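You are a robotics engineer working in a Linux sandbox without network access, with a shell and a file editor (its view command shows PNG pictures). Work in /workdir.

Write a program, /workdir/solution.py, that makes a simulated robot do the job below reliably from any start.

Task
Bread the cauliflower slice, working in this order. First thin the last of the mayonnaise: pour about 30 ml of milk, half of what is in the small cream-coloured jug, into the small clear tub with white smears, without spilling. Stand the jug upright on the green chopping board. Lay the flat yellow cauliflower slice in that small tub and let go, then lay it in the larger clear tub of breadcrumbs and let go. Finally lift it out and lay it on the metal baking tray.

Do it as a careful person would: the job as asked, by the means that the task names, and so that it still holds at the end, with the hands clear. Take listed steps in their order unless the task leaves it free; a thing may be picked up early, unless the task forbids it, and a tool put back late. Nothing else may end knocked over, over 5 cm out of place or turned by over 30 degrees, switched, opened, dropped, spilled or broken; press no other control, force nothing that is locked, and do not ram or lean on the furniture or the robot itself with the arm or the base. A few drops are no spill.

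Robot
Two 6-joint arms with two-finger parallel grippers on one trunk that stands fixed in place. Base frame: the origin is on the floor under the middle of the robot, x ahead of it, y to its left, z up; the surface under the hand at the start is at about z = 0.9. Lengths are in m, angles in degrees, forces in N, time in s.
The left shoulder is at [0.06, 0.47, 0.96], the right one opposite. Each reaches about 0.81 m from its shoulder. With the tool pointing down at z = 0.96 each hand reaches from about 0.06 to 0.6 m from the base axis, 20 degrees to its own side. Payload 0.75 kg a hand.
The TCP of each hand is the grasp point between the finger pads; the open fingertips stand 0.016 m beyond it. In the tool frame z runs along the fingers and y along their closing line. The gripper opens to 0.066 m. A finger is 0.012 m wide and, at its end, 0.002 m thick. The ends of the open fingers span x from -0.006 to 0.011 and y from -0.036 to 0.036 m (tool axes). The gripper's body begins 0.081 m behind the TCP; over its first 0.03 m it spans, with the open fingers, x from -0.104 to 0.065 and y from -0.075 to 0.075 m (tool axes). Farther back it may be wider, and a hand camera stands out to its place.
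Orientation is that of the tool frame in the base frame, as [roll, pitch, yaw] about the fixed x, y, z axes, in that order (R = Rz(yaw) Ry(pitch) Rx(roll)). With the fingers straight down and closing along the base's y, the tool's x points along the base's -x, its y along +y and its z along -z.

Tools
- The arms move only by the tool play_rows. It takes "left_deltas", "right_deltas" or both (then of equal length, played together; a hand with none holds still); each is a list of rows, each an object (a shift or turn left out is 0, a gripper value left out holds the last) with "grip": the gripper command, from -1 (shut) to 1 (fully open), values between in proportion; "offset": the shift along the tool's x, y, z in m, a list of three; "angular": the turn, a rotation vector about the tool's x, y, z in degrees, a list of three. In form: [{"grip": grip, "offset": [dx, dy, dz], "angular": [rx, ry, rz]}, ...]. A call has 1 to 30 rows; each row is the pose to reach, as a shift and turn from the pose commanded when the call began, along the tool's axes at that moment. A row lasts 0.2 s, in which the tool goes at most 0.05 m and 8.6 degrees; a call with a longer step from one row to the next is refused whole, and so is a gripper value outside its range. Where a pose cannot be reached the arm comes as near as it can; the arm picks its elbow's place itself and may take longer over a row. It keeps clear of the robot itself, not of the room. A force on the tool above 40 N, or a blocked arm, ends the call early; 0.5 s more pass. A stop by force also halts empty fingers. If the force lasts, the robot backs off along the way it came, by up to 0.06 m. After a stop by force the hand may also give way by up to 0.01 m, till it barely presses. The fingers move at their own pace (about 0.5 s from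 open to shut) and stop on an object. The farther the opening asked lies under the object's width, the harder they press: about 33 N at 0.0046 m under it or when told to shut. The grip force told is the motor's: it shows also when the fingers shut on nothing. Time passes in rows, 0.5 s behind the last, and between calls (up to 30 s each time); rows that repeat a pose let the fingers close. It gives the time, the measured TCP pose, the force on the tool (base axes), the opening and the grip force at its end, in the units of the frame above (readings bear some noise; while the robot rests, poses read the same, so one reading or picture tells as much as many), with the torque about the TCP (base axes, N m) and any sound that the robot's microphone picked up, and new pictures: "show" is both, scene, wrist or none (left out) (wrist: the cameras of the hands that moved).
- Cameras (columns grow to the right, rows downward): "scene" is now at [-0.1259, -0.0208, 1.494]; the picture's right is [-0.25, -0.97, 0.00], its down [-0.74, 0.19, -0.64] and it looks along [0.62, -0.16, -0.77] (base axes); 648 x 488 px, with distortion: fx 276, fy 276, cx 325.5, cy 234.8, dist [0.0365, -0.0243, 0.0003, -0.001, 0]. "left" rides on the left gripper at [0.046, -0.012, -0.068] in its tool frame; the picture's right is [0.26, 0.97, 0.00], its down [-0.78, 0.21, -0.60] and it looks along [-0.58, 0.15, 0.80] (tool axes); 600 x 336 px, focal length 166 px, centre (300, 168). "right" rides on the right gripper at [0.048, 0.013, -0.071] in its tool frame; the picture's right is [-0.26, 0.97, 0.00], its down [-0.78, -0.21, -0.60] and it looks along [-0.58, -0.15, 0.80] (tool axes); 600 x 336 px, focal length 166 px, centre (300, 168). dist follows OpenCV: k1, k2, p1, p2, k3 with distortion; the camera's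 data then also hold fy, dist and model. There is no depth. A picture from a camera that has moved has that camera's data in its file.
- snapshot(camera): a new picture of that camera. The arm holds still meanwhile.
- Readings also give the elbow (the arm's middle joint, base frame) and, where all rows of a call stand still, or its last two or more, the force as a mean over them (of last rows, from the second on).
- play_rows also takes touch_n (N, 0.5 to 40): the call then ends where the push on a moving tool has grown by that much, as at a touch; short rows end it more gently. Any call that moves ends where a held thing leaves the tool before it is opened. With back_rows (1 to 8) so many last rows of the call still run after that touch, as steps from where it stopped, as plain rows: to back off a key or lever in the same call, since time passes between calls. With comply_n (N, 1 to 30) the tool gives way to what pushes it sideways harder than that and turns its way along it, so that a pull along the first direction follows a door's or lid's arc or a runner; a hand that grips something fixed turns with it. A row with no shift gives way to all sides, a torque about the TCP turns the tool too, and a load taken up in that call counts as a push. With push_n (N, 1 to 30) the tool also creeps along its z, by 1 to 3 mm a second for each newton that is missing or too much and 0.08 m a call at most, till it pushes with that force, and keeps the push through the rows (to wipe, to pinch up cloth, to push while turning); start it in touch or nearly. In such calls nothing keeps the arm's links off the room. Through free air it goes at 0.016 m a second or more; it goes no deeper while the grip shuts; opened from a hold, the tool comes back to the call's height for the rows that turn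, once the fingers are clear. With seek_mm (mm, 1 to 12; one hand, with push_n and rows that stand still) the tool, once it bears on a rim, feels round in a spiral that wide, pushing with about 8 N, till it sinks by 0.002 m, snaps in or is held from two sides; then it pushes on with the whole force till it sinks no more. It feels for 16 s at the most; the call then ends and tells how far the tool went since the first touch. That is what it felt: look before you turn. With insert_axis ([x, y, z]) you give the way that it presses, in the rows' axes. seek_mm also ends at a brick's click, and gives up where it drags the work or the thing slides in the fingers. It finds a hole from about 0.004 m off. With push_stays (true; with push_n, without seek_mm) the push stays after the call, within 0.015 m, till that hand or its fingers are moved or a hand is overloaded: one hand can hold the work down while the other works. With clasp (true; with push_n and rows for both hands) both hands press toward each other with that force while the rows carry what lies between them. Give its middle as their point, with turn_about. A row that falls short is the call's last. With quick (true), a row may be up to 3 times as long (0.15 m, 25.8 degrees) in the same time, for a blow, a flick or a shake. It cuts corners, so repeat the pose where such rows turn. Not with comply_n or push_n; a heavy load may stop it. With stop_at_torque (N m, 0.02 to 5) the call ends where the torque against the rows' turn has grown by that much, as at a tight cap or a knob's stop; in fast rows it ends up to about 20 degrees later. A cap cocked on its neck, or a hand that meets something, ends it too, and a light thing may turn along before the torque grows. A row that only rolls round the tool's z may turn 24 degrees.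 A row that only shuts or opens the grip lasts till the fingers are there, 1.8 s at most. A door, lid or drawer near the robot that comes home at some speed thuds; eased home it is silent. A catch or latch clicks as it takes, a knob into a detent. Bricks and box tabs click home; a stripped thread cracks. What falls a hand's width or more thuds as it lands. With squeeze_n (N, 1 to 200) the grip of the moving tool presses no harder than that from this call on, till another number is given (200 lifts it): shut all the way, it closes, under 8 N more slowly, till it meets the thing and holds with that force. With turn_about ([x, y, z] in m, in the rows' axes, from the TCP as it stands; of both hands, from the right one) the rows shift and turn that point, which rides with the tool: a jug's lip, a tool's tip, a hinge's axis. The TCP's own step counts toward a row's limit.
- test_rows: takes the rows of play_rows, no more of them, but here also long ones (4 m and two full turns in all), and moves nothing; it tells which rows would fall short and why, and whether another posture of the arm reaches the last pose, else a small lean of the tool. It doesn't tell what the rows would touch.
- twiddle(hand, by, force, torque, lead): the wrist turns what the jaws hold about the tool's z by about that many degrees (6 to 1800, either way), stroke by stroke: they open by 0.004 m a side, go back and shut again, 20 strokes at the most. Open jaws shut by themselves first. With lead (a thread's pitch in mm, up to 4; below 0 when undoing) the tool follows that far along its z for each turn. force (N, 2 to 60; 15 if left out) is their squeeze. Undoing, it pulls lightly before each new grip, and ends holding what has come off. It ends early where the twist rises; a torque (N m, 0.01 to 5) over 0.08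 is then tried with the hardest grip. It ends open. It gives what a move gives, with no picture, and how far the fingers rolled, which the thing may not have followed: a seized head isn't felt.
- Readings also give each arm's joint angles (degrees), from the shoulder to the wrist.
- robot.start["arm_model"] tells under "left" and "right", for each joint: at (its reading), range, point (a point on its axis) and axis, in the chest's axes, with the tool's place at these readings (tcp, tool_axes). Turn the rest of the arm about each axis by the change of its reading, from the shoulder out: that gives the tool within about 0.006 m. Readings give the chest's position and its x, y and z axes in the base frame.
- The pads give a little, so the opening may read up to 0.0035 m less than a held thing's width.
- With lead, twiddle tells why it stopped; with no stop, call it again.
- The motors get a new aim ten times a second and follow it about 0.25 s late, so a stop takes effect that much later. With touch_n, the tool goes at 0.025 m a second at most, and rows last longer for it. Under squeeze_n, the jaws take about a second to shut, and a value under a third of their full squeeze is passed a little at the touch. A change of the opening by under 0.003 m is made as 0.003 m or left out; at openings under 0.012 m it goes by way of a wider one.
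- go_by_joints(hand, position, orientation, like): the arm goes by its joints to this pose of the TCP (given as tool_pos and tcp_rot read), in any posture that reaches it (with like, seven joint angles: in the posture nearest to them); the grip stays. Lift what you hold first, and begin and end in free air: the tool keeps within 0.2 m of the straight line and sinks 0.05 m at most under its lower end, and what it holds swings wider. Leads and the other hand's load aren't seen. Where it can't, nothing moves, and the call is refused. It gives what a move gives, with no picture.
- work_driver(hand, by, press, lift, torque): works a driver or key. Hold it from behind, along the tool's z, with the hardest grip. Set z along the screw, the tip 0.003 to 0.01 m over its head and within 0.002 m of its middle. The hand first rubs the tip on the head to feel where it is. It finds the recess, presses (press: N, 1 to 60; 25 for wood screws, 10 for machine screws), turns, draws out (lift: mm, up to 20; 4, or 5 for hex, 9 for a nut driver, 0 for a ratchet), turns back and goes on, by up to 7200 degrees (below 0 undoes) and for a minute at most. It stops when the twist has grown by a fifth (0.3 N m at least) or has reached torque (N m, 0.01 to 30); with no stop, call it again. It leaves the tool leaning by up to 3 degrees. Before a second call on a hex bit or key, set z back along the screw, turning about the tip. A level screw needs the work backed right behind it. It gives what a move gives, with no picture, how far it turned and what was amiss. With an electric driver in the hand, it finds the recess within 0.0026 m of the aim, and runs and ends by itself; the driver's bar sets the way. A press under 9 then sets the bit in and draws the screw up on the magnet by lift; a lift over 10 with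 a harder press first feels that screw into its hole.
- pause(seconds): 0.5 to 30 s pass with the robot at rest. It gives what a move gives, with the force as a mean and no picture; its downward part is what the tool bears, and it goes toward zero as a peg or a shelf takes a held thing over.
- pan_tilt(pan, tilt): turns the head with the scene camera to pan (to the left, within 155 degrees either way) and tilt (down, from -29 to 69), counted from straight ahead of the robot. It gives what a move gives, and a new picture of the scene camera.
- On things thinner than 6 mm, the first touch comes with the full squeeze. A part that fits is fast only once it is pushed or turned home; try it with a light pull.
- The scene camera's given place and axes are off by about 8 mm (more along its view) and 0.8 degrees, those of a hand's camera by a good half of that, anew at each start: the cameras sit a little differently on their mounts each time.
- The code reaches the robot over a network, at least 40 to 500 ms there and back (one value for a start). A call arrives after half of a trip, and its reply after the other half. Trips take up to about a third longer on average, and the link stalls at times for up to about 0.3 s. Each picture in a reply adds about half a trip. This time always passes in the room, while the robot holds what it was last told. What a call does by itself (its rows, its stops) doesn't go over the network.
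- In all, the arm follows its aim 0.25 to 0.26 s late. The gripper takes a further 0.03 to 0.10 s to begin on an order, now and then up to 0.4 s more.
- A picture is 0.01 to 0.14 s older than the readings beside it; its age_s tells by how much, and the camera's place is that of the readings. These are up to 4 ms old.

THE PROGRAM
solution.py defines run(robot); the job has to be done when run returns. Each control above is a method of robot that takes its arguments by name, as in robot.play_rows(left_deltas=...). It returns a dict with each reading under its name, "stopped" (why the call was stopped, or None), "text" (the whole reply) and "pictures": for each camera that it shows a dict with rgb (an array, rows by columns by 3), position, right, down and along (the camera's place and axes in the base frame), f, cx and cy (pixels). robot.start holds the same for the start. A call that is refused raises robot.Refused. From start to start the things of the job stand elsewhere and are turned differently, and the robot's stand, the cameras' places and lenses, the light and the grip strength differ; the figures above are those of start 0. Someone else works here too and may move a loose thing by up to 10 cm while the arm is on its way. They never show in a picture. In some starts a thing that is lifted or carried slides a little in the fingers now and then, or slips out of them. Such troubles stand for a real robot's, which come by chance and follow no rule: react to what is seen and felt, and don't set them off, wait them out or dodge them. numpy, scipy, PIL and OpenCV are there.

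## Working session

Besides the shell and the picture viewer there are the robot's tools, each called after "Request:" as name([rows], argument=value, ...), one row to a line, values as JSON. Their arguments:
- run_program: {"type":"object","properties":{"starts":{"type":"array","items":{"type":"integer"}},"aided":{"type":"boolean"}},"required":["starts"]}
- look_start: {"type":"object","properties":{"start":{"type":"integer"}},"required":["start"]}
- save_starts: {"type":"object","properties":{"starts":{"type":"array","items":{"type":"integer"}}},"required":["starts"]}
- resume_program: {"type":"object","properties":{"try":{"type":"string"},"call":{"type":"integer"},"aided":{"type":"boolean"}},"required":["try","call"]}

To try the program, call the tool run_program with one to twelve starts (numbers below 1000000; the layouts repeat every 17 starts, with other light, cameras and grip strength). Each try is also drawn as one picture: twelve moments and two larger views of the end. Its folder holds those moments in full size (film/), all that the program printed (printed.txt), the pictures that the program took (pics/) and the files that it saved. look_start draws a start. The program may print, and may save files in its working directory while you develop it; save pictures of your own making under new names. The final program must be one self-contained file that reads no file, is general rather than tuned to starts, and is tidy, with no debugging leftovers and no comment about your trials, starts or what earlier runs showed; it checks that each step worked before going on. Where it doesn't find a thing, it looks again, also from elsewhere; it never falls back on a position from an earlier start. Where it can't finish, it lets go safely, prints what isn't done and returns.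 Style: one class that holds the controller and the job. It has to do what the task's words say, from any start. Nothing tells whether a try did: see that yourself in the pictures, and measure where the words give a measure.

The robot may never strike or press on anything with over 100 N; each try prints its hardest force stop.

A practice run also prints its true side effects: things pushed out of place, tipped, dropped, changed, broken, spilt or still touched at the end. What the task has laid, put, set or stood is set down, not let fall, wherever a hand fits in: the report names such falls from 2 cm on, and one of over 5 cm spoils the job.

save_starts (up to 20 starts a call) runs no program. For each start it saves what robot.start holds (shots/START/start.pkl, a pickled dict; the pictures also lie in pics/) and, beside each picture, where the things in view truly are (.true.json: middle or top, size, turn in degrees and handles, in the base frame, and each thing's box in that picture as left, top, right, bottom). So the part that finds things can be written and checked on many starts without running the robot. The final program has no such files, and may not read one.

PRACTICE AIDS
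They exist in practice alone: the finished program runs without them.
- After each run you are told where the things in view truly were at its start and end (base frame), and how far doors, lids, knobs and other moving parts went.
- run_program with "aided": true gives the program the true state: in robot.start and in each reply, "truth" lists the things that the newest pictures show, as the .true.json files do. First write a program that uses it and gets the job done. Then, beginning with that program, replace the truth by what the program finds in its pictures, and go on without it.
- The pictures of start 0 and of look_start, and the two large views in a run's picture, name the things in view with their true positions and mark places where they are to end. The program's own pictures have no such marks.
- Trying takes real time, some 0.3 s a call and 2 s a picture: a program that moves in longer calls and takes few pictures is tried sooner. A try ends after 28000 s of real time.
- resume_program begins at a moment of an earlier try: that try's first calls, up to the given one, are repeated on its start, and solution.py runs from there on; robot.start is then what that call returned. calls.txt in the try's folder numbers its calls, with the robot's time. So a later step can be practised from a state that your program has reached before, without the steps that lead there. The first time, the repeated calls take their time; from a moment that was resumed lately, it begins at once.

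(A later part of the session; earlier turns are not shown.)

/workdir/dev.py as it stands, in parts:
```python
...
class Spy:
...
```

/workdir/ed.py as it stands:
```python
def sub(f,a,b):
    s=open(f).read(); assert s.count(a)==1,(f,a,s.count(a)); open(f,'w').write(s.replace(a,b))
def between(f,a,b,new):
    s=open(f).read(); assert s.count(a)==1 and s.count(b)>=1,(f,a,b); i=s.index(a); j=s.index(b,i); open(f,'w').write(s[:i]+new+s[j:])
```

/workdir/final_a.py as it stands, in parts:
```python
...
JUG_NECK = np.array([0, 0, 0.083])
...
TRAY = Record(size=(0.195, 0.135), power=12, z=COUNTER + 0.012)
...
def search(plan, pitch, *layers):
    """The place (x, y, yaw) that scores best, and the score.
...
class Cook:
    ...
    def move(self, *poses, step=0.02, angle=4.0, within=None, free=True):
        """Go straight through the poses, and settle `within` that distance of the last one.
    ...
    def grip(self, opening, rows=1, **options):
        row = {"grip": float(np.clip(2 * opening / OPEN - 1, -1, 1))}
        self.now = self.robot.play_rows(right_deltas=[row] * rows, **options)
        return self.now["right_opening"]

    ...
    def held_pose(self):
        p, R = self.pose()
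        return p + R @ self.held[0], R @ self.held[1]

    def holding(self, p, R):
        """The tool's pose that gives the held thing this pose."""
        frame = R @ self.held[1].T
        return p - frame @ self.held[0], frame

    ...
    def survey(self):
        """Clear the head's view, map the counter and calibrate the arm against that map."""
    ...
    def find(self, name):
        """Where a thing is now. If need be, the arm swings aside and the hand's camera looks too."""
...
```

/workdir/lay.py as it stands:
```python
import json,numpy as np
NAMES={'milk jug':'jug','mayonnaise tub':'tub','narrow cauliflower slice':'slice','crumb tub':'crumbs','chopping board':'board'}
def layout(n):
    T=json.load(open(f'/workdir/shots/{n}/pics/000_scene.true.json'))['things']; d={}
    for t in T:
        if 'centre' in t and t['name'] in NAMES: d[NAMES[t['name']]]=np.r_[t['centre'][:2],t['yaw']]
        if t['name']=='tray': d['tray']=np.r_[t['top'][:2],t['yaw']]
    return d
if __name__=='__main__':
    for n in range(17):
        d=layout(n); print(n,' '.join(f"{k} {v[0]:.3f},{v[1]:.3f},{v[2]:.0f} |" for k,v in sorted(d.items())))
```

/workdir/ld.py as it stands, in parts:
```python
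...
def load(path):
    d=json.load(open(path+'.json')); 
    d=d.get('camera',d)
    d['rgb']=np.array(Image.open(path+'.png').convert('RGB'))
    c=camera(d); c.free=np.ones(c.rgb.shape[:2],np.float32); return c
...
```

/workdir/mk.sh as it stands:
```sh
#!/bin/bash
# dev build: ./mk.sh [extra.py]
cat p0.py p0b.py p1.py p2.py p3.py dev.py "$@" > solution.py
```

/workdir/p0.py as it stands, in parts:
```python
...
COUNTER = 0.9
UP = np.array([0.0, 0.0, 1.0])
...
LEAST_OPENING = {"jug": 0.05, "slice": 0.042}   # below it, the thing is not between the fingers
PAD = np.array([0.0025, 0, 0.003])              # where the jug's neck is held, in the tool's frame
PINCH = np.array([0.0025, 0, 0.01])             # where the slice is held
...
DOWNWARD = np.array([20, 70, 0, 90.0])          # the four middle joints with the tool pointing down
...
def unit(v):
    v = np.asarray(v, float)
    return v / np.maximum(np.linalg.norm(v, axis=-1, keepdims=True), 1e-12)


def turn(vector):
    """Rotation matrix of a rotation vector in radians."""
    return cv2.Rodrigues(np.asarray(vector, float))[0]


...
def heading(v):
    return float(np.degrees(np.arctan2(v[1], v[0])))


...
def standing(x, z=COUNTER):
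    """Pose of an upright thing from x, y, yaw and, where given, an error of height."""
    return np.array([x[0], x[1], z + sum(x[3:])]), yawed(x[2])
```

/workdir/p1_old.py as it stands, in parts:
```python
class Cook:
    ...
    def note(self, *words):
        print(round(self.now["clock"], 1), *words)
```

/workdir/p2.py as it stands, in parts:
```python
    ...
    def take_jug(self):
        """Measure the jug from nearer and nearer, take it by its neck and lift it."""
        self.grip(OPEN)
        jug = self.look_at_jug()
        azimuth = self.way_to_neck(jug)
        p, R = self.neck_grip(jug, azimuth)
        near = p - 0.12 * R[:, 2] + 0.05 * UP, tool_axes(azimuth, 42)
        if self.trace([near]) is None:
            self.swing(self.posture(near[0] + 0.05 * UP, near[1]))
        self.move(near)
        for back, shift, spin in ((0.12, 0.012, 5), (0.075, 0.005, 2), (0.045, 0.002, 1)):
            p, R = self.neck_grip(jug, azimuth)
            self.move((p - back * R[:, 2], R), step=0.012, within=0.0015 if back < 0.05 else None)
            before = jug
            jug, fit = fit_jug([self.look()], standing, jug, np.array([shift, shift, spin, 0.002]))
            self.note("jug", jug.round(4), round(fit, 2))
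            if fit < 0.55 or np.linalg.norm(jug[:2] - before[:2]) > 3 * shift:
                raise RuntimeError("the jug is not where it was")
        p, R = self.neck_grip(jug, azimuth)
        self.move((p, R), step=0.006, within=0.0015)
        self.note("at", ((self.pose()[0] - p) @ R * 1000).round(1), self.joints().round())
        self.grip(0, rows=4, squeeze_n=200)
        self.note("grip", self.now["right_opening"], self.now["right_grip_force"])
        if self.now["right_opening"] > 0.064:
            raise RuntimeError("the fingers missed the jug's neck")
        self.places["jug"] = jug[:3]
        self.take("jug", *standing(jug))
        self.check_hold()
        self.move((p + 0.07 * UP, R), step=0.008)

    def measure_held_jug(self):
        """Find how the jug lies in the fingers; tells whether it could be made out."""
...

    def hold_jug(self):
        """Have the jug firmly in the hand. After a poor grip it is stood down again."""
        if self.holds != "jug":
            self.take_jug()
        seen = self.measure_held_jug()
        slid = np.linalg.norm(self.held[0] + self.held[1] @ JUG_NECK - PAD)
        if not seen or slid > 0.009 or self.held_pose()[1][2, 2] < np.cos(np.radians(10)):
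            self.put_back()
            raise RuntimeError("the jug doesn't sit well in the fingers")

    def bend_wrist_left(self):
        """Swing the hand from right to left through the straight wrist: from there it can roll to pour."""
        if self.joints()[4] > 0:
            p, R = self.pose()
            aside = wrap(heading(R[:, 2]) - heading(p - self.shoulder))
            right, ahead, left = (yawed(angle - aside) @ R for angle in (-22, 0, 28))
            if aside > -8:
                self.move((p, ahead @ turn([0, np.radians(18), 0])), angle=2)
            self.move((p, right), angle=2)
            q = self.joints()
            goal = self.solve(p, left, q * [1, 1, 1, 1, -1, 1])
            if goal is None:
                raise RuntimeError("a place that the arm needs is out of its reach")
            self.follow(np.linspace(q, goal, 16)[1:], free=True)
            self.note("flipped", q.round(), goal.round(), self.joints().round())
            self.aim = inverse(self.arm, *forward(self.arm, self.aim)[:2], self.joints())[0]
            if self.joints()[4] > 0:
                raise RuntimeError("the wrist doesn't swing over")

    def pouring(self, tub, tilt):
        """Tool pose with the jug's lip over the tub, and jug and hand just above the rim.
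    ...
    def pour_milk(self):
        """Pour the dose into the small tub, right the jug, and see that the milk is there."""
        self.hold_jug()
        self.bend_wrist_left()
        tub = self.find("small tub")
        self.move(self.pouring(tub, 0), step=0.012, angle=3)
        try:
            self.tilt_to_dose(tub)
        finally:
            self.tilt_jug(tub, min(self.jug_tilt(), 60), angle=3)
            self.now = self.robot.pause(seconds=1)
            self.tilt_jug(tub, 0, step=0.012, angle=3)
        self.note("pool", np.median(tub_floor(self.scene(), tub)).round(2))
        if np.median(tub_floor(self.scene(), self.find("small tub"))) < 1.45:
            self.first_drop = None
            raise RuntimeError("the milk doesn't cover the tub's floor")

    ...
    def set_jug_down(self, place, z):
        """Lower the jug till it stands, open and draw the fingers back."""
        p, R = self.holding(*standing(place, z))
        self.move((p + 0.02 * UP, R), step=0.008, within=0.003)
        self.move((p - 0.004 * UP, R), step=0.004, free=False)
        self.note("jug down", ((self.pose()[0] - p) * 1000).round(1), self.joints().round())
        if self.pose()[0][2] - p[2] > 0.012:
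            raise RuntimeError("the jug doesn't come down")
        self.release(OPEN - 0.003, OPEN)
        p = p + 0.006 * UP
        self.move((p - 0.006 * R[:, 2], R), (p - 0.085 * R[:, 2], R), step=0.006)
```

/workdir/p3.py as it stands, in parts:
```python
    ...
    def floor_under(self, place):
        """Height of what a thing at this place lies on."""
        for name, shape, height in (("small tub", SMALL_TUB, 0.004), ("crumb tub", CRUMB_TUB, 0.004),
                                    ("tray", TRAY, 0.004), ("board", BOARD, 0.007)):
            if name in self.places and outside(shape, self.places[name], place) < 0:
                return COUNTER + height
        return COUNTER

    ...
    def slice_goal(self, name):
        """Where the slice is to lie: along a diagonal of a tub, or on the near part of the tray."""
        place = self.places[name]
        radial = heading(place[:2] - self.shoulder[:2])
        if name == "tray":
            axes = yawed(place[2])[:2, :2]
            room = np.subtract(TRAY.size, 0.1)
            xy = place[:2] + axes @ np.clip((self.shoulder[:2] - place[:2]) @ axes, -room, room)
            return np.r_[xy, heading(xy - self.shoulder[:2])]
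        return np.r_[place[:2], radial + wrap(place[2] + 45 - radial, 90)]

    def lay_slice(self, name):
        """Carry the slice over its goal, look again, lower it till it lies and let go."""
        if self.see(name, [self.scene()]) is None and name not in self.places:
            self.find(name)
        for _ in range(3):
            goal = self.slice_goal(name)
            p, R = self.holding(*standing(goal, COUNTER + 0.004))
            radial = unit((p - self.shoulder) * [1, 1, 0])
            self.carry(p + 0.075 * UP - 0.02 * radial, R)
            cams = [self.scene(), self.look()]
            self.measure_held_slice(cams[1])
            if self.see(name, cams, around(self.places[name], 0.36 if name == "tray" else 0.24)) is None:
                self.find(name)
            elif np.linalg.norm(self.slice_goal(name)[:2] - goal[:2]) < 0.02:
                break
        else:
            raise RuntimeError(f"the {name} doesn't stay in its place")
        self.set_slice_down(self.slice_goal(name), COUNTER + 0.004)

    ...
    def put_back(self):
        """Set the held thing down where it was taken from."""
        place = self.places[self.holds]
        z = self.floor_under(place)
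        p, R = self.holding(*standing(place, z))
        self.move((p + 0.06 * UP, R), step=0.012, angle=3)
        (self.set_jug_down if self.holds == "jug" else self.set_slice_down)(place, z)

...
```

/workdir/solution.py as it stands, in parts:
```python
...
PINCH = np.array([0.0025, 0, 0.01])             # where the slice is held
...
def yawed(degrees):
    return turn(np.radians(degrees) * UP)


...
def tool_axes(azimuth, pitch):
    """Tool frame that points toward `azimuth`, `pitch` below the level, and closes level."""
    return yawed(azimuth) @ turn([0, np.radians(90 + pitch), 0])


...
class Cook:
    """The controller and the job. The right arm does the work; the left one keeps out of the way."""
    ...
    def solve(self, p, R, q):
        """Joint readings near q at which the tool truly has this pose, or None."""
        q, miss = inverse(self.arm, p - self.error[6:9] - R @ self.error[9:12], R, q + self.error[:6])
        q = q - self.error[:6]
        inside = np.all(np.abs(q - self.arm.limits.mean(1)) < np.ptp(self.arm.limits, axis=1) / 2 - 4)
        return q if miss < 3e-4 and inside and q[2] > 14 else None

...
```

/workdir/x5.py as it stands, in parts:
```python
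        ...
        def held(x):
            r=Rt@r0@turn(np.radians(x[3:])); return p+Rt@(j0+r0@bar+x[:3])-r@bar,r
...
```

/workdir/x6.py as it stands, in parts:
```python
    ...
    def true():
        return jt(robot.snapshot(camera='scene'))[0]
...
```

```bash
cd /workdir && cat > t36.py <<'EOF'
import glob,re
for f in sorted(glob.glob('runs/0*/log.txt')):
    L=open(f).read().split('\n')
    for i,l in enumerate(L):
        if 'STOP' in l and 'left the tool' in l or ('MISHAP' in l and 'not in the fingers' in l and 'STOP' not in L[i-1]):
            g=max(j for j in range(i) if ' grip ' in L[j]) if any(' grip ' in x for x in L[:i]) else 0
            name='jug' if any('jug is not' in x or 'LIFT' in x for x in L[i:i+3]) else 'slice'
            T=[(j,x) for j,x in enumerate(L) if 'TRUE' in x and name in x.split('[')[0]]
            before=[x for j,x in T if j<=g][-1:] ; mid=[x for j,x in T if g<j<i]; after=[x for j,x in T if i<j<i+6][:1]
            c=lambda x:x[x.index('['):x.rindex('[')]
            print(f[5:-8],name,L[g].split('grip')[1][:14],re.findall(r'row \d+',l),'|',*map(c,before),'->',*map(c,mid+after))
EOF
python t36.py; grep -E "lay |pinch" runs/048_start110/log.txt; grep -vE "  it|calib|settled|see small" runs/048_start93/log.txt | sed -n '/STEP 1/,/MISHAP/p' | cut -c1-150
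```

```text
019_start47 slice  0.0574 5.3 ['row 6'] | [0.39, -0.009, 0.908] -106.0 0  -> [0.389, -0.008, 0.935] -106.0 0  [0.39, -0.024, 0.908] -114.0 0 
019_start54 slice  0.0571 3.9 ['row 7'] | [0.301, -0.18, 0.912] 62.0 0  ->
019_start54 slice  0.0583 3.7 ['row 6'] | [0.352, -0.41, 0.912] 47.0 0  -> [0.354, -0.411, 0.942] 48.0 0  [0.344, -0.411, 0.913] 45.0 0 
020_start47 slice  0.0558 12.8 ['row 6'] | [0.39, -0.009, 0.908] -106.0 0  -> [0.39, -0.008, 0.937] -106.0 0  [0.384, -0.019, 0.908] -110.0 0 
021_start46 slice  0.0 23.2 [] | [0.412, -0.137, 0.908] -88.0 0  ->
021_start48 slice  0.0581 5.3 ['row 7'] | [0.311, -0.012, 0.908] -153.0 0  ->
021_start48 slice  0.0568 4.2 [] | [0.401, -0.029, 0.908] -148.0 0  ->
021_start59 slice  0.0 19.0 [] | [0.389, 0.026, 0.908] -85.0 0  ->
024_start43 jug  0.0592 23.1 ['row 9'] | [0.49, -0.16, 0.95] -103.0 0  -> [0.491, -0.152, 0.95] -105.0 0 
024_start52 jug  0.0582 33.7 ['row 10'] | [0.478, -0.116, 0.95] -100.0 0  -> [0.484, -0.11, 0.95] -99.0 0 
027_start52 slice  0.0126 32.4 ['row 1'] | [0.386, -0.063, 0.908] -120.0 0  ->
029_start52 slice  0.0589 3.9 ['row 6'] | [0.361, -0.52, 0.912] -170.0 0  -> [0.364, -0.519, 0.942] -169.0 4  [0.341, -0.519, 0.913] -164.0 1 
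039_start60 jug  0.0587 33.1 ['row 9'] | [0.518, -0.14, 0.95] 0.0 0  -> [0.509, -0.134, 0.951] 5.0 2  [0.509, -0.136, 0.95] 5.0 0 
039_start60 slice  0.0568 5.3 ['row 7'] | [0.422, -0.279, 0.914] 36.0 3  -> [0.423, -0.28, 0.912] 30.0 0 
039_start61 slice  0.0566 5.6 ['row 6'] | [0.344, -0.036, 0.908] 127.0 0  -> [0.343, -0.037, 0.934] 126.0 0  [0.339, -0.041, 0.908] 115.0 0 
039_start61 slice  0.057 4.8 ['row 7'] | [0.343, -0.488, 0.914] -22.0 5  -> [0.342, -0.486, 0.913] -22.0 1 
042_start72 slice  0.0585 4.4 ['row 6'] | [0.339, -0.408, 0.913] 31.0 1  -> [0.339, -0.406, 0.943] 32.0 0  [0.324, -0.412, 0.914] 52.0 3  [0.324, -0.412, 0.914] 52.0 2 
042_start75 slice  0.0585 3.6 ['row 6'] | [0.379, -0.52, 0.912] -38.0 1  -> [0.383, -0.523, 0.913] -42.0 1  [0.383, -0.523, 0.913] -42.0 0 
048_start93 jug  0.0587 25.0 ['row 8'] | [0.568, -0.09, 0.95] 0.0 0  -> [0.568, -0.09, 1.014] 0.0 0  [0.568, -0.09, 1.01] -4.0 1  [0.695, -0.025, 0.931] -85.0 95  [0.695, -0.025, 0.931] -85.0 96 
201.5 pinch [ 1.3 -0.6  1.3] [ 58.  32.  70.  -3.  80. -27.]
225.9 lay [ 1.1  2.  -0.8] [ 31.  34.  67.  -3.  81. -11.]
243.9 pinch [0.4 0.4 1. ] [ 31.  35.  65.  -3.  83. -10.]
264.2 lay [ 0.2  0.3 -0.4] [ -7.   6. 111.  -3.  66.  40.]
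284.4 pinch [-0.7 -0.   0.5] [  1.  -3. 124. -22.  50.  63.]
303.2 lay [0.4 0.6 7.2] [ 7. 48. 42. -4. 72.  5.]
20.1 ==== STEP 1
   calls 9
26.3 see jug [  0.556  -0.093 185.368] 0.89
29.4 see jug [ 0.557 -0.091 -0.435] 0.82
39.2 jug [ 0.5625 -0.094  -1.8712  0.001 ] 0.77
41.8 jug [ 0.5605 -0.0924 -1.7046  0.0019] 0.8
43.8 jug [ 0.5618 -0.0923 -1.8498  0.0006] 0.75
46.9 at [-0.6 -0.5  0.1] [ 45.  27.  89. -90.  25. 103.]
48.8 grip 0.0587 25.0
      TRUE milk jug [0.568, -0.09, 1.014] 0.0 0 [0.964, 1.065]
51.5 held [ 0.7 -0.1 -0.1] [-0.3 -0.6  0.4] 0.81
      TRUE milk jug [0.568, -0.09, 1.01] -4.0 1 [0.959, 1.061]
      TRUE milk jug [0.695, -0.025, 0.931] -85.0 95 [0.874, 0.988]
56.5 STOP stopped in row 8 (right hand): the held thing left the tool; the commanded pose is now the measured one [-1.6, -1.8, 0.6] 0.0 [ 38.  25.  79
56.5 MISHAP the jug is not in the fingers
```

```bash
cd /workdir && cat > t37.py <<'EOF'
import glob,re
import numpy as np
rows=[]
for f in sorted(glob.glob('runs/0[234][0-9]*/log.txt')):
    if f[5:8] not in('029','039','042','048'): continue
    L=open(f).read().split('\n')
    g=[l.split('grip')[1].split() for l in L if ' grip ' in l][0]
    H=[re.findall(r'-?\d+\.\d*',l.split('held')[1]) for l in L if re.search(r' held \[',l)]
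    H=np.array([[float(x) for x in h] for h in H])
    if len(H) and (np.abs(H[:,:3]).max()>1.8 or np.abs(H[:,4]).max()>2.5): print(f[5:-8],g,[(h[0],h[2],h[4]) for h in H.tolist()])
    rows.append([float(g[0]),float(g[1])])
rows=np.array(rows); print(len(rows)); print(np.sort(rows[:,1])); print(np.polyfit(rows[:,1],rows[:,0],1))
EOF
python t37.py; tail -3 runs/048_start93/calls.txt; sed -n 26,33p runs/048_start93/calls.txt; ls runs/048_start93/pics | grep png | sed -n 12,18p
```

```text
029_start41 ['0.0592', '32.7'] [(0.9, -0.4, -0.4), (0.2, 0.0, 0.3), (0.5, -1.0, 4.0)]
029_start48 ['0.0592', '21.2'] [(1.1, -0.8, -0.4), (-2.7, -1.9, -2.6), (-2.5, -0.1, 9.0)]
029_start52 ['0.0591', '33.4'] [(0.5, -0.8, -1.0), (0.6, 0.3, 0.3), (-3.0, -3.0, -3.0)]
039_start60 ['0.0587', '33.1'] [(0.9, -0.8, -0.5), (-0.2, 0.1, -0.7), (-3.1, -3.5, -2.3)]
039_start61 ['0.0592', '33.0'] [(0.4, 0.1, -0.3), (0.3, 0.2, 0.0), (-1.4, -2.5, -1.3)]
039_start62 ['0.0588', '32.6'] [(0.3, -0.7, -0.9), (-3.1, 0.2, 5.1), (-0.3, -0.3, -0.0)]
042_start72 ['0.0592', '33.4'] [(-0.0, -0.7, -1.0), (-0.1, -0.2, 0.5), (-1.4, -2.6, -2.2)]
042_start81 ['0.0592', '33.0'] [(1.0, -0.2, -0.3), (-0.0, 0.1, -0.3), (-2.0, -2.9, -3.0)]
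31
[20.1 20.3 21.2 22.9 23.8 25.  25.2 25.2 25.5 26.  32.4 32.4 32.5 32.6
 32.6 32.7 32.7 32.7 32.8 32.8 32.9 33.  33.  33.  33.  33.1 33.1 33.2
 33.4 33.4 33.7]
[-6.87912748e-07  5.90011982e-02]
87 168.7 s snapshot
88 169.3 s snapshot
89 175.8 s go_by_joints
26 53.5 s play_rows
27 56.5 s play_rows
28 58.0 s play_rows
29 58.3 s snapshot
30 61.1 s go_by_joints
31 61.5 s snapshot
32 62.0 s snapshot
33 66.5 s go_by_joints
023_right.png
025_right.png
030_right.png
035_scene.png
037_scene.png
038_right.png
041_scene.png
```

```bash
cd /workdir && cat ld.py | head -20; cat > k14.py <<'EOF'
import pickle,glob,numpy as np, solution as S
from solution import *
import __main__
for run in ('048_start110','042_start76'):
    c=Cook.__new__(Cook); vars(c).update(pickle.load(open(f'runs/{run}/state5.pkl','rb')))
    print(run,c.error[:6].round(1),c.places['tray'].round(3))
    for lean in (15,20,25,30):
        out=[]
        for r in np.arange(0.60,0.69,0.01):
            R=tool_axes(5,90-lean); p=np.r_[c.shoulder[:2],0]+yawed(5)@[r,0,0.912+0.045]-R@PINCH
            q=c.solve(p,R,np.array([5,45,42,0,72,0.])); out.append('--' if q is None else str(round(q[2])))
        print(lean,out)
EOF
python k14.py; grep -E "see tray|held slice" runs/048_start110/log.txt; grep -h -A40 "STEP 5" runs/0{39,42}*/log.txt | grep " lay " | awk '{print}' | cut -c1-70
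```

```text
import json,numpy as np
from PIL import Image
exec(open('/workdir/p0.py').read()+open('/workdir/p0b.py').read()); exec(open('/workdir/x0.py').read())
from lay import layout
def load(path):
    d=json.load(open(path+'.json')); 
    d=d.get('camera',d)
    d['rgb']=np.array(Image.open(path+'.png').convert('RGB'))
    c=camera(d); c.free=np.ones(c.rgb.shape[:2],np.float32); return c
import pickle
exec(open('/workdir/p1.py').read()+open('/workdir/p2.py').read()+open('/workdir/p3.py').read()); Cook.note=lambda s,*w:None
def offline(n=0):
    return Cook(Record(start=pickle.load(open(f'/workdir/shots/{n}/start.pkl','rb'))))
048_start110 [-0.4 -0.2  0.1  3.1 -2.3 -4.9] [ 0.743 -0.323 91.283]
15 ['42', '34', '22', '--', '--', '--', '--', '--', '--']
20 ['53', '48', '41', '33', '20', '--', '--', '--', '--']
25 ['62', '57', '53', '47', '41', '33', '19', '--', '--']
30 ['69', '65', '61', '57', '52', '47', '40', '32', '15']
042_start76 [-0.5 -0.2  0.1  3.1 -2.4 -4.9] [ 0.749 -0.322 91.398]
15 ['42', '34', '22', '--', '--', '--', '--', '--', '--']
20 ['53', '48', '41', '34', '21', '--', '--', '--', '--']
25 ['62', '57', '53', '47', '41', '33', '19', '--', '--']
30 ['69', '65', '61', '57', '52', '47', '40', '32', '16']
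5.2 see tray [ 0.743 -0.323 91.283] 0.76
213.6 held slice [ 1.1 -2.5] -1.8 0.73
257.2 held slice [ 0.6 -0.6] -4.3 0.73
291.6 see tray [ 0.722 -0.297 91.288] 0.76
296.6 held slice [ 2.1 -0.9] 0.2 0.65
296.6 see tray [ 0.723 -0.301 90.266] 0.74
310.2 see tray [ 0.722 -0.299 90.005] 0.71
351.7 lay [ 0.8  1.8 -0. ] [ 3. 32. 72. -2. 58.  3.]
280.3 lay [-0.4 -0.5  1.7] [13. 35. 66. -3. 58.  5.]
306.8 lay [-1.2  0.7 -1.3] [ 3. 33. 70. -3. 59.  1.]
271.2 lay [-0.2 -1.2 -0.4] [10. 34. 68.  4. 57.  1.]
348.6 lay [ 0.2 -2.  -0.8] [11. 35. 66.  1. 59. -0.]
348.6 lay [-0.5  0.2  1.6] [ 6. 33. 70.  1. 58.  5.]
267.1 lay [-0.   0.3 -2.6] [11. 34. 68.  2. 58.  1.]
339.4 lay [ 1.3 -1.2  0.8] [ 7. 34. 68. -1. 59.  2.]
298.7 lay [-1.2  1.  -1.3] [ 2. 30. 76. -3. 54.  3.]
321.7 lay [0.1 0.2 1.3] [ 3. 43. 53. -5. 63.  7.]
290.8 lay [0.4 0.1 1.1] [ 1. 34. 69. -1. 59. -3.]
356.0 lay [1.  0.4 0.6] [ 1. 45. 48. -0. 67.  4.]
295.1 lay [-0.7 -1.5  2.1] [ 7. 48. 43. -3. 71.  5.]
277.4 lay [ 0.2 -1.1  0.3] [  0.  36.  66.   4.  61. -19.]
364.6 lay [ 0.3 -0.2  1.8] [ 8. 31. 74. -3. 53.  6.]
308.3 lay [ 0.2 -0.9  0.8] [13. 34. 68. -2. 56.  3.]
343.6 lay [-0.   0.4  0.3] [13. 34. 69. -2. 57.  5.]
353.1 lay [-0.4  0.4 -0.1] [12. 35. 66. -1. 60.  4.]
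281.2 lay [-2.4  1.1  0.2] [ 6. 32. 72.  3. 57.  1.]
277.9 lay [-0.3  0.   1.4] [13. 34. 69. -2. 57.  5.]
```

```bash
cd /workdir && python - <<'EOF'
import json,glob
d=json.load(open(glob.glob('shots/8/pics/*scene*.true.json')[0]))
for t in (d if isinstance(d,list) else d.get('things',d.get('truth'))):
    if t['name'] in('tray','mayo tub','crumb tub','chopping board'): print({k:v for k,v in t.items() if k!='box'})
EOF
grep -A60 "STEP 5" runs/048_start110/log.txt | grep -E "  it|settled|lay" | tail -14 | cut -c1-170; grep -h settled runs/042*/log.txt | awk '{print $3}' | sort -n | uniq -c | tr '\n' ';'
```

```text
{'name': 'chopping board', 'top': [0.438, 0.248, 0.907], 'size': [0.28, 0.18], 'yaw': -155.0}
{'name': 'mayo tub', 'top': [0.496, -0.221, 0.904], 'size': [0.086, 0.084], 'yaw': -180.0}
{'name': 'crumb tub', 'top': [0.402, -0.524, 0.904], 'size': [0.122, 0.13], 'yaw': -94.0}
{'name': 'tray', 'top': [0.72, -0.3, 0.904], 'size': [0.355, 0.235], 'yaw': -90.0}
{'name': 'crumb tub', 'centre': [0.402, -0.524, 0.926], 'size': [0.202, 0.216, 0.052], 'yaw': -94.0, 'tilt': 0, 'foot_top_z': [0.9, 0.952]}
{'name': 'chopping board', 'centre': [0.438, 0.248, 0.903], 'size': [0.3, 0.2, 0.007], 'yaw': -155.0, 'tilt': 0, 'foot_top_z': [0.9, 0.907]}
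281.5   it [-0.23  0.23 -0.13 -0.35 -0.43  0.13] [ 0.33 -0.37  0.17  0.35  0.43 -0.13] [-1.  1.  1.] [-2.1  2.   0.1]
281.5 settled 0 [-2.1  2.   0.1]
300.2   it [-0.2  -0.09 -0.06  0.17 -0.71  0.23] [-0.04  0.53  0.37 -0.17  0.71 -0.23] [ 1.  1. -1.] [-2.7  1.3 -2.2]
300.2 settled 0 [-2.7  1.3 -2.2]
303.2 lay [0.4 0.6 7.2] [ 7. 48. 42. -4. 72.  5.]
     76 0;     18 1;     16 2;      4 3;      2 4;      1 6;     20 9;
```

```bash
cd /workdir && for f in p0 p0b p1 p2 p3; do cp $f.py ${f}_a.py; done; cat > e1.py <<'EOF'
from ed import sub, between
sub('p0.py','''PAD = np.array''','''GENTLE, FIRM = 7.5, 200                         # squeeze for the jug while upright, and while pouring
PAD = np.array''')
sub('p2.py','''        self.grip(0, rows=4, squeeze_n=200)
''','''        self.grip(0, rows=8, squeeze_n=GENTLE)
''')
sub('p2.py','''        self.move(self.pouring(tub, 0), step=0.012, angle=3)
        try:
''','''        self.move(self.pouring(tub, 0), step=0.012, angle=3)
        self.grip(0, rows=3, squeeze_n=FIRM)
        self.note("firm", self.now["right_opening"], self.now["right_grip_force"])
        try:
''')
sub('p3.py','room = np.subtract(TRAY.size, 0.1)','room = np.subtract(TRAY.size, 0.09)')
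sub('p3.py','''    def lay_slice(self, name):
''','''    def laying(self, place, z):
        """Tool pose that lays the held slice here; where the arm is too short, its far end a little raised."""
        foot, level = standing(place, z)
        radial = unit((foot - self.shoulder) * [1, 1, 0])
        for lean in (0, 4, 8, 12):
            p, R = self.holding(foot, turn(np.radians(lean) * np.cross(radial, UP)) @ level)
            q = self.solve(p + 0.045 * UP, R, np.r_[heading(radial), DOWNWARD, heading(radial) - place[2]])
            if q is not None and q[2] > 33:
                break
        self.note("laying", lean, None if q is None else q.round())
        return p, R

    def lay_slice(self, name):
''')
sub('p3.py','''            p, R = self.holding(*standing(goal, COUNTER + 0.004))
''','''            p, R = self.laying(goal, COUNTER + 0.004)
''')
sub('p3.py','''        p, R = self.holding(*standing(place, z))
        self.move((p + 0.045 * UP, R), step=0.012, within=0.002)
''','''        p, R = self.laying(place, z)
        self.move((p + 0.045 * UP, R), step=0.012, within=0.002)
''')
EOF
python e1.py; cat > x16.py <<'EOF'

def run(robot):
    # experiment: how lightly can the jug be held while upright
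    c=Cook(Spy(robot)); c.survey(); c.hold_jug(); c.bend_wrist_left(); c.measure_held_jug()
    tub=c.find('small tub'); c.move(c.pouring(tub,0),step=0.012,angle=3); c.measure_held_jug()
    c.grip(0,rows=3,squeeze_n=FIRM); c.note('firm',c.now['right_opening'],c.now['right_grip_force']); c.measure_held_jug()
    c.grip(0,rows=3,squeeze_n=GENTLE); c.note('gentle',c.now['right_opening'],c.now['right_grip_force']); c.measure_held_jug()
    place=c.places['jug']; p,R=c.holding(*standing(np.r_[place[:2],heading(c.held_pose()[1][:,0])]))
    c.move((p+0.07*UP,R),step=0.012,angle=3); c.move((p+0.012*UP,R),step=0.008,within=0.003); c.measure_held_jug()
    for f in (6,5,4,3,2,1.5,1):
        c.grip(0,rows=8,squeeze_n=f); c.note('squeeze',f,c.now['right_opening'],c.now['right_grip_force']); c.measure_held_jug()
EOF
./mk.sh x16.py
```

```text
(no output)
```

Request:
run_program(starts=[76,48], aided=true)

```text
start 76: the program ran to its end; ended at 95 s after 62 calls; force stops 0; side effects: milk jug is still touched; picture: runs/049_start76/film.png
truly, at the start (base frame, m): milk jug middle [0.568, -0.09, 0.95], turned 0.0 degrees; mayonnaise tub middle [0.496, -0.221, 0.92], turned -180.0 degrees; chopping board top [0.438, 0.248, 0.907], turned -155.0 degrees; narrow cauliflower slice middle [0.33, -0.052, 0.908], turned -93.0 degrees; mayo tub top [0.496, -0.221, 0.904], turned -180.0 degrees; crumb tub top [0.402, -0.524, 0.904], turned -94.0 degrees; tray top [0.72, -0.3, 0.904], turned -90.0 degrees; crumb tub middle [0.402, -0.524, 0.926], turned -94.0 degrees; chopping board middle [0.438, 0.248, 0.903], turned -155.0 degrees; top right drawer unit drawer middle [0.509, -0.45, 0.781], slid to 0.0 (shut 0.0, open 0.475)
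truly, at the end (base frame, m): milk jug middle [0.552, -0.075, 0.953], turned 77.0 degrees; mayonnaise tub middle [0.496, -0.221, 0.92], turned -180.0 degrees; chopping board top [0.438, 0.248, 0.907], turned -155.0 degrees; narrow cauliflower slice middle [0.33, -0.052, 0.908], turned -93.0 degrees; mayo tub top [0.496, -0.221, 0.904], turned -180.0 degrees; crumb tub top [0.402, -0.524, 0.904], turned -94.0 degrees; herb jar lid middle [0.78, 0.0, 1.028], turned -90.0 degrees; herb jar middle [0.78, 0.0, 0.967], turned -90.0 degrees; baking tray middle [0.72, -0.3, 0.909], turned -90.0 degrees; topping canister lid middle [0.877, 0.029, 1.011], turned -70.0 degrees; grated topping canister middle [0.877, 0.029, 0.956], turned -70.0 degrees; chopping board middle [0.438, 0.248, 0.903], turned -155.0 degrees; breadcrumb canister lid middle [0.95, -0.18, 1.019], turned -100.0 degrees; spare lid middle [0.9, 0.106, 0.906], turned -90.0 degrees; breadcrumb canister middle [0.95, -0.18, 0.96], turned -100.0 degrees; top right drawer unit drawer middle [0.509, -0.45, 0.781], slid to 0.0 (shut 0.0, open 0.475)
truly, parts that move: top right drawer unit drawer slides from 0 (shut) to 475 (open) mm: 0 at the start, 0 to 0 on the way, 0 at the end; kitchen scale tare button slides from 0 (shut) to 2 (open) mm: -0 at the start, -0 to -0 on the way, -0 at the end

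start 48: the program ran to its end; ended at 99 s after 63 calls; force stops 0; side effects: milk jug is still touched; picture: runs/049_start48/film.png
truly, at the start (base frame, m): milk jug middle [0.518, -0.04, 0.95], turned 0.0 degrees; mayonnaise tub middle [0.42, -0.17, 0.92], turned -90.0 degrees; chopping board top [0.464, 0.231, 0.907], turned 8.0 degrees; narrow cauliflower slice middle [0.311, -0.012, 0.908], turned -153.0 degrees; mayo tub top [0.42, -0.17, 0.904], turned -90.0 degrees; crumb tub top [0.35, -0.386, 0.904], turned -74.0 degrees; tray top [0.67, -0.25, 0.904], turned -90.0 degrees; crumb tub middle [0.35, -0.386, 0.926], turned -74.0 degrees; chopping board middle [0.464, 0.231, 0.903], turned 8.0 degrees; baking tray middle [0.67, -0.25, 0.909], turned -90.0 degrees; top right drawer unit drawer middle [0.459, -0.4, 0.781], slid to 0.0 (shut 0.0, open 0.475)
truly, at the end (base frame, m): milk jug middle [0.505, -0.022, 0.962], turned 76.0 degrees; mayonnaise tub middle [0.42, -0.17, 0.92], turned -90.0 degrees; chopping board top [0.464, 0.231, 0.907], turned 8.0 degrees; narrow cauliflower slice middle [0.311, -0.012, 0.908], turned -153.0 degrees; mayo tub top [0.42, -0.17, 0.904], turned -90.0 degrees; crumb tub top [0.35, -0.386, 0.904], turned -74.0 degrees; tray top [0.67, -0.25, 0.904], turned -90.0 degrees; herb jar lid middle [0.73, 0.05, 1.028], turned -90.0 degrees; herb jar middle [0.73, 0.05, 0.967], turned -90.0 degrees; chopping board middle [0.464, 0.231, 0.903], turned 8.0 degrees; baking tray middle [0.67, -0.25, 0.909], turned -90.0 degrees; topping canister lid middle [0.827, 0.078, 1.011], turned -70.0 degrees; grated topping canister middle [0.827, 0.078, 0.956], turned -70.0 degrees; crumb tub middle [0.35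, -0.386, 0.926], turned -74.0 degrees; breadcrumb canister lid middle [0.9, -0.13, 1.019], turned -100.0 degrees; spare lid middle [0.85, 0.155, 0.906], turned -90.0 degrees
truly, parts that move: top right drawer unit drawer slides from 0 (shut) to 475 (open) mm: 0 at the start, 0 to 0 on the way, 0 at the end; kitchen scale tare button slides from 0 (shut) to 2 (open) mm: -0 at the start, -0 to -0 on the way, -0 at the end
```

```bash
cd /workdir && for f in runs/049*/log.txt; do echo $f; grep -vE "  it|calib|settled|see |TRUE (may|chop|narr|crumb|bak)" $f | sed -n '/ at \[/,$p' | cut -c1-120; done
```

```text
runs/049_start48/log.txt
47.7 at [ 0.2 -0.6 -0.9] [ 53.  25.  91. -82.  31. 102.]
50.6 grip 0.0594 6.0
      TRUE milk jug [0.518, -0.039, 1.011] 0.0 1 [0.96, 1.063]
53.0 held [ 0.7 -0.1 -0.4] [-0.2 -0.2  0.3] 0.82
      TRUE milk jug [0.517, -0.039, 1.006] 3.0 2 [0.954, 1.058]
      TRUE milk jug [0.51, -0.024, 1.006] 53.0 6 [0.949, 1.062]
58.1 flipped [ 52.  21.  86. -62.  30.  79.] [  33.   22.   82. -109.  -38.  100.] [  33.   23.   83. -109.  -37.  100.]
58.1 held [-0.2 -0.2 -0.6] [-0.   3.8  0.3] 0.77
      TRUE milk jug [0.466, -0.161, 1.02] 76.0 2 [0.968, 1.072]
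62.8 held [-1.8 -0.8 -5.7] [ 0.5 -1.5 -0.4] 0.76
64.4 firm 0.0585 20.3
64.4 held [-0.2 -0.2 -0. ] [ 0.2 -0.4  0.2] 0.79
66.0 gentle 0.0585 9.1
66.0 held [-0.6 -0.3 -0.2] [ 0.1 -0.5  0.2] 0.8
      TRUE milk jug [0.505, -0.022, 1.017] 76.0 2 [0.966, 1.068]
      TRUE milk jug [0.505, -0.022, 0.957] 76.0 2 [0.906, 1.009]
      TRUE milk jug [0.503, -0.023, 0.952] 76.0 2 [0.9, 1.003]
      TRUE milk jug [0.506, -0.021, 0.959] 76.0 2 [0.908, 1.011]
      TRUE milk jug [0.507, -0.02, 0.962] 76.0 2 [0.91, 1.013]
80.5 held [0.7 0.4 0.1] [ 0.5  1.  -0. ] 0.77
83.1 squeeze 6 0.0587 6.3
83.1 held [-0.2 -0.1 -0.1] [ 0.2 -0.2  0.1] 0.77
85.9 squeeze 5 0.0587 6.2
85.9 held [0.4 0.1 0.2] [-0.1  0.6 -0.1] 0.77
88.5 squeeze 4 0.0587 4.3
88.5 held [-0.3 -0.1 -0.1] [ 0.1 -0.4  0. ] 0.77
91.2 squeeze 3 0.0587 4.3
91.2 held [ 0.1 -0.1  0.1] [-0.1 -0.   0.1] 0.75
93.7 squeeze 2 0.0587 2.1
93.7 held [-0.4  0.1 -0.2] [ 0.3  0.  -0.1] 0.78
96.2 squeeze 1.5 0.0587 2.2
96.2 held [ 0.1  0.  -0. ] [-0.1  0.1 -0.1] 0.79
98.8 squeeze 1 0.0587 2.5
98.8 held [-0.3 -0.1  0. ] [-0.4 -0.3 -0.2] 0.77
runs/049_start76/log.txt
42.9 at [-1.1 -0.9 -0.3] [ 45.  26.  90. -90.  24. 103.]
45.8 grip 0.0588 6.7
      TRUE milk jug [0.567, -0.091, 1.013] 0.0 1 [0.961, 1.065]
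      TRUE milk jug [0.567, -0.091, 1.013] 0.0 2 [0.961, 1.065]
48.3 held [ 0.6  0.2 -0.7] [0.  0.1 0.3] 0.81
      TRUE milk jug [0.567, -0.093, 1.008] -5.0 2 [0.956, 1.06]
      TRUE milk jug [0.563, -0.08, 1.009] 45.0 3 [0.956, 1.062]
53.7 flipped [ 47.  23.  81. -67.  33.  80.] [  28.   25.   78. -118.  -36.  107.] [  28.   26.   78. -118.  -36.  106.]
53.7 held [-0.1  0.1 -0.1] [-0.4  1.1 -0.2] 0.76
      TRUE milk jug [0.537, -0.211, 1.027] 76.0 2 [0.975, 1.078]
      TRUE milk jug [0.537, -0.211, 1.027] 76.0 1 [0.975, 1.079]
58.2 held [-0.1 -0.2  0. ] [-0.3 -0.1  0.1] 0.76
59.9 firm 0.0584 32.0
59.9 held [-0.4 -0.2 -0. ] [-0.2 -0.5  0.1] 0.73
61.5 gentle 0.0588 7.0
61.5 held [-0.7 -0.1 -0.2] [ 0.1 -0.9 -0.1] 0.72
      TRUE milk jug [0.553, -0.075, 1.015] 77.0 3 [0.962, 1.069]
      TRUE milk jug [0.553, -0.076, 0.958] 77.0 3 [0.905, 1.012]
      TRUE milk jug [0.552, -0.076, 0.955] 76.0 3 [0.902, 1.009]
75.8 held [1.  0.6 0.1] [ 0.6  1.5 -0.1] 0.82
78.5 squeeze 6 0.0588 7.2
78.5 held [0.3 0.1 0.1] [0.  0.4 0. ] 0.82
81.1 squeeze 5 0.0588 7.6
81.1 held [-0.1 -0.  -0.1] [0.2 0.  0. ] 0.83
83.8 squeeze 4 0.0588 3.4
83.8 held [ 0.1 -0.1  0.1] [ 0.1 -0.   0.1] 0.83
86.4 squeeze 3 0.0588 3.2
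86.4 held [-0.3 -0.  -0.1] [-0.1 -0.2 -0.1] 0.83
89.0 squeeze 2 0.0588 3.2
89.0 held [0.3 0.  0.2] [0.  0.2 0. ] 0.83
91.7 squeeze 1.5 0.0588 3.5
91.7 held [-0.1 -0.  -0. ] [0.1 0.  0.1] 0.82
94.4 squeeze 1 0.0588 3.8
94.4 held [ 0.1  0.  -0. ] [ 0.2 -0.1  0.1] 0.83
```

```bash
cd /workdir && cat > e2.py <<'EOF'
from ed import sub, between
between('p2.py','    def hold_jug(self):','    def bend_wrist_left(self):','''    def check_jug_grip(self, seen=True):
        """Stand the jug down again if it has slid or swung in the fingers."""
        slid = np.linalg.norm(self.held[0] + self.held[1] @ JUG_NECK - PAD)
        self.note("slid", round(slid * 1000, 1))
        if not seen or slid > 0.009 or self.held_pose()[1][2, 2] < np.cos(np.radians(10)):
            self.put_back()
            raise RuntimeError("the jug doesn't sit well in the fingers")

    def hold_jug(self):
        if self.holds != "jug":
            self.take_jug()
        self.check_jug_grip(self.measure_held_jug())

''')
sub('p2.py','''        self.note("firm", self.now["right_opening"], self.now["right_grip_force"])
''','''        self.note("firm", self.now["right_opening"], self.now["right_grip_force"])
        self.measure_held_jug()
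        self.check_jug_grip()
''')
sub('p3.py','''        place = self.places[self.holds]
        z = self.floor_under(place)
''','''        place = self.places[self.holds]
        if self.holds == "jug":
            place = np.r_[place[:2], heading(self.held_pose()[1][:, 0])]
        z = self.floor_under(place)
''')
EOF
python e2.py; cat > x17.py <<'EOF'

_chk=Cook.check_jug_grip; N=[0]
def chk(self,seen=True):
    N[0]+=1
    return _chk(self,seen and N[0]!=2)
Cook.check_jug_grip=chk
EOF
./mk.sh x17.py
```

```text
(no output)
```

Request:
run_program(starts=[89,93,91,95], aided=true)

```text
start 89: the program ran to its end; ended at 352 s after 234 calls; force stops 0; side effects: none; picture: runs/050_start89/film.png
truly, at the start (base frame, m): milk jug middle [0.518, -0.04, 0.95], turned 0.0 degrees; mayonnaise tub middle [0.42, -0.17, 0.92], turned -90.0 degrees; chopping board top [0.401, 0.266, 0.907], turned 33.0 degrees; narrow cauliflower slice middle [0.356, 0.004, 0.908], turned 146.0 degrees; mayo tub top [0.42, -0.17, 0.904], turned -90.0 degrees; crumb tub top [0.343, -0.407, 0.904], turned 80.0 degrees; tray top [0.67, -0.25, 0.904], turned -90.0 degrees; crumb tub middle [0.343, -0.407, 0.926], turned 80.0 degrees; chopping board middle [0.401, 0.266, 0.903], turned 33.0 degrees; top right drawer unit drawer middle [0.459, -0.4, 0.781], slid to 0.0 (shut 0.0, open 0.475)
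truly, at the end (base frame, m): milk jug middle [0.352, 0.227, 0.957], turned 89.0 degrees; mayonnaise tub middle [0.417, -0.172, 0.92], turned -90.0 degrees; chopping board top [0.401, 0.266, 0.907], turned 33.0 degrees; narrow cauliflower slice middle [0.622, -0.361, 0.912], turned -170.0 degrees; mayo tub top [0.417, -0.172, 0.904], turned -90.0 degrees; crumb tub top [0.344, -0.407, 0.904], turned 80.0 degrees; tray top [0.67, -0.25, 0.904], turned -90.0 degrees; crumb tub middle [0.344, -0.407, 0.926], turned 80.0 degrees; kitchen scale tare button middle [0.534, 0.855, 0.919], slid to -0.0 (shut 0.0, open 0.002); chopping board middle [0.401, 0.266, 0.903], turned 33.0 degrees
truly, parts that move: top right drawer unit drawer slides from 0 (shut) to 475 (open) mm: 0 at the start, 0 to 0 on the way, 0 at the end; kitchen scale tare button slides from 0 (shut) to 2 (open) mm: -0 at the start, -0 to -0 on the way, -0 at the end; second right drawer unit drawer slides from 0 (shut) to 475 (open) mm: 0 at the start, 0 to 0 on the way, 0 at the end; right base cupboard door turns from 0 (shut) to 108 (open) degrees: 0 at the start, 0 to 0 on the way, 0 at the end
88.4 MISHAP the jug doesn't sit well in the fingers
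185.7 first drop 75.2 fill 60 last 82.1

start 93: the program ran to its end; ended at 490 s after 283 calls; force stops 0; side effects: none; picture: runs/050_start93/film.png
truly, at the start (base frame, m): milk jug middle [0.568, -0.09, 0.95], turned 0.0 degrees; mayonnaise tub middle [0.496, -0.221, 0.92], turned -180.0 degrees; chopping board top [0.438, 0.248, 0.907], turned -155.0 degrees; narrow cauliflower slice middle [0.33, -0.052, 0.908], turned -93.0 degrees; mayo tub top [0.496, -0.221, 0.904], turned -180.0 degrees; crumb tub top [0.402, -0.524, 0.904], turned -94.0 degrees; tray top [0.72, -0.3, 0.904], turned -90.0 degrees; chopping board middle [0.438, 0.248, 0.903], turned -155.0 degrees; crumb tub middle [0.402, -0.524, 0.926], turned -94.0 degrees
truly, at the end (base frame, m): milk jug middle [0.384, 0.197, 0.957], turned 92.0 degrees; mayonnaise tub middle [0.495, -0.224, 0.92], turned -180.0 degrees; chopping board top [0.438, 0.248, 0.907], turned -155.0 degrees; narrow cauliflower slice middle [0.675, -0.412, 0.912], turned -177.0 degrees; mayo tub top [0.495, -0.224, 0.904], turned -180.0 degrees; crumb tub top [0.404, -0.524, 0.904], turned -94.0 degrees; tray top [0.72, -0.3, 0.904], turned -90.0 degrees; crumb tub middle [0.404, -0.524, 0.926], turned -94.0 degrees; kitchen scale tare button middle [0.584, 0.805, 0.919], slid to -0.0 (shut 0.0, open 0.002)
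truly, parts that move: kitchen scale tare button slides from 0 (shut) to 2 (open) mm: -0 at the start, -0 to -0 on the way, -0 at the end; top right drawer unit drawer slides from 0 (shut) to 475 (open) mm: 0 at the start, 0 to 0 on the way, 0 at the end; second right drawer unit drawer slides from 0 (shut) to 475 (open) mm: 0 at the start, 0 to 0 on the way, 0 at the end; right base cupboard door turns from 0 (shut) to 108 (open) degrees: 0 at the start, 0 to 0 on the way, 0 at the end; third right drawer unit drawer slides from 0 (shut) to 475 (open) mm: 0 at the start, 0 to 0 on the way, 0 at the end
104.2 MISHAP the jug doesn't sit well in the fingers
231.1 first drop 74.3 fill 64 last 81.2
373.2 STOP stopped in row 7 (right hand): the held thing left the tool; the commanded pose is now the measured one [3.0, 2.5, 1.6] 0.0391 [ 31.  32.  63.  -3.  86. -10.]
373.2 MISHAP the slice is not in the fingers

start 91: the program ran to its end; ended at 356 s after 242 calls; force stops 0; side effects: none; picture: runs/050_start91/film.png
truly, at the start (base frame, m): milk jug middle [0.518, -0.19, 0.95], turned 0.0 degrees; mayonnaise tub middle [0.353, -0.295, 0.92], turned 176.0 degrees; chopping board top [0.397, 0.147, 0.907], turned 65.0 degrees; narrow cauliflower slice middle [0.271, -0.118, 0.908], turned -70.0 degrees; mayo tub top [0.353, -0.295, 0.904], turned 176.0 degrees; crumb tub top [0.36, -0.551, 0.904], turned -121.0 degrees; tray top [0.67, -0.4, 0.904], turned -90.0 degrees; crumb tub middle [0.36, -0.551, 0.926], turned -121.0 degrees; chopping board middle [0.397, 0.147, 0.903], turned 65.0 degrees; baking tray middle [0.67, -0.4, 0.909], turned -90.0 degrees; top right drawer unit drawer middle [0.458, -0.55, 0.781], slid to 0.0 (shut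 0.0, open 0.475)
truly, at the end (base frame, m): milk jug middle [0.413, 0.167, 0.957], turned 92.0 degrees; mayonnaise tub middle [0.354, -0.295, 0.92], turned 176.0 degrees; chopping board top [0.397, 0.147, 0.907], turned 65.0 degrees; narrow cauliflower slice middle [0.621, -0.465, 0.912], turned 180.0 degrees; mayo tub top [0.354, -0.295, 0.904], turned 176.0 degrees; crumb tub top [0.361, -0.552, 0.904], turned -121.0 degrees; tray top [0.67, -0.4, 0.904], turned -90.0 degrees; crumb tub middle [0.361, -0.552, 0.926], turned -121.0 degrees; kitchen scale tare button middle [0.534, 0.705, 0.919], slid to -0.0 (shut 0.0, open 0.002); top right drawer unit drawer middle [0.458, -0.55, 0.781], slid to 0.0 (shut 0.0, open 0.475); top left drawer unit drawer middle [0.458, 0.7, 0.78], slid to 0.0 (shut 0.0, open 0.475)
truly, parts that move: top right drawer unit drawer slides from 0 (shut) to 475 (open) mm: 0 at the start, 0 to 0 on the way, 0 at the end; top left drawer unit drawer slides from 0 (shut) to 475 (open) mm: 0 at the start, 0 to 0 on the way, 0 at the end; kitchen scale tare button slides from 0 (shut) to 2 (open) mm: -0 at the start, -0 to -0 on the way, -0 at the end; second right drawer unit drawer slides from 0 (shut) to 475 (open) mm: 0 at the start, 0 to 0 on the way, 0 at the end; right base cupboard door turns from 0 (shut) to 108 (open) degrees: 0 at the start, 0 to 0 on the way, 0 at the end
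85.3 MISHAP the jug doesn't sit well in the fingers
186.8 first drop 75.5 fill 58 last 82.4

start 95: the program ran to its end; ended at 427 s after 230 calls; force stops 0; side effects: none; picture: runs/050_start95/film.png
truly, at the start (base frame, m): milk jug middle [0.518, -0.09, 0.95], turned 0.0 degrees; mayonnaise tub middle [0.313, -0.229, 0.92], turned 95.0 degrees; chopping board top [0.466, 0.17, 0.907], turned 6.0 degrees; narrow cauliflower slice middle [0.344, -0.036, 0.908], turned 127.0 degrees; mayo tub top [0.313, -0.229, 0.904], turned 95.0 degrees; crumb tub top [0.329, -0.487, 0.904], turned 114.0 degrees; tray top [0.67, -0.3, 0.904], turned -90.0 degrees; crumb tub middle [0.329, -0.487, 0.926], turned 114.0 degrees; chopping board middle [0.466, 0.17, 0.903], turned 6.0 degrees
truly, at the end (base frame, m): milk jug middle [0.396, 0.176, 0.957], turned 78.0 degrees; mayonnaise tub middle [0.313, -0.226, 0.92], turned 95.0 degrees; chopping board top [0.466, 0.17, 0.907], turned 6.0 degrees; narrow cauliflower slice middle [0.621, -0.414, 0.912], turned 5.0 degrees; mayo tub top [0.313, -0.226, 0.904], turned 95.0 degrees; crumb tub top [0.33, -0.487, 0.904], turned 114.0 degrees; tray top [0.67, -0.3, 0.904], turned -90.0 degrees; crumb tub middle [0.33, -0.487, 0.926], turned 114.0 degrees; kitchen scale tare button middle [0.534, 0.805, 0.919], slid to -0.0 (shut 0.0, open 0.002); top right drawer unit drawer middle [0.459, -0.45, 0.781], slid to 0.0 (shut 0.0, open 0.475)
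truly, parts that move: top right drawer unit drawer slides from 0 (shut) to 475 (open) mm: 0 at the start, 0 to 0 on the way, 0 at the end; kitchen scale tare button slides from 0 (shut) to 2 (open) mm: -0 at the start, -0 to -0 on the way, -0 at the end; second right drawer unit drawer slides from 0 (shut) to 475 (open) mm: 0 at the start, 0 to 0 on the way, 0 at the end; right base cupboard door turns from 0 (shut) to 108 (open) degrees: 0 at the start, 0 to 0 on the way, 0 at the end
105.1 MISHAP the jug doesn't sit well in the fingers
221.7 first drop 74.6 fill 63 last 81.4
```

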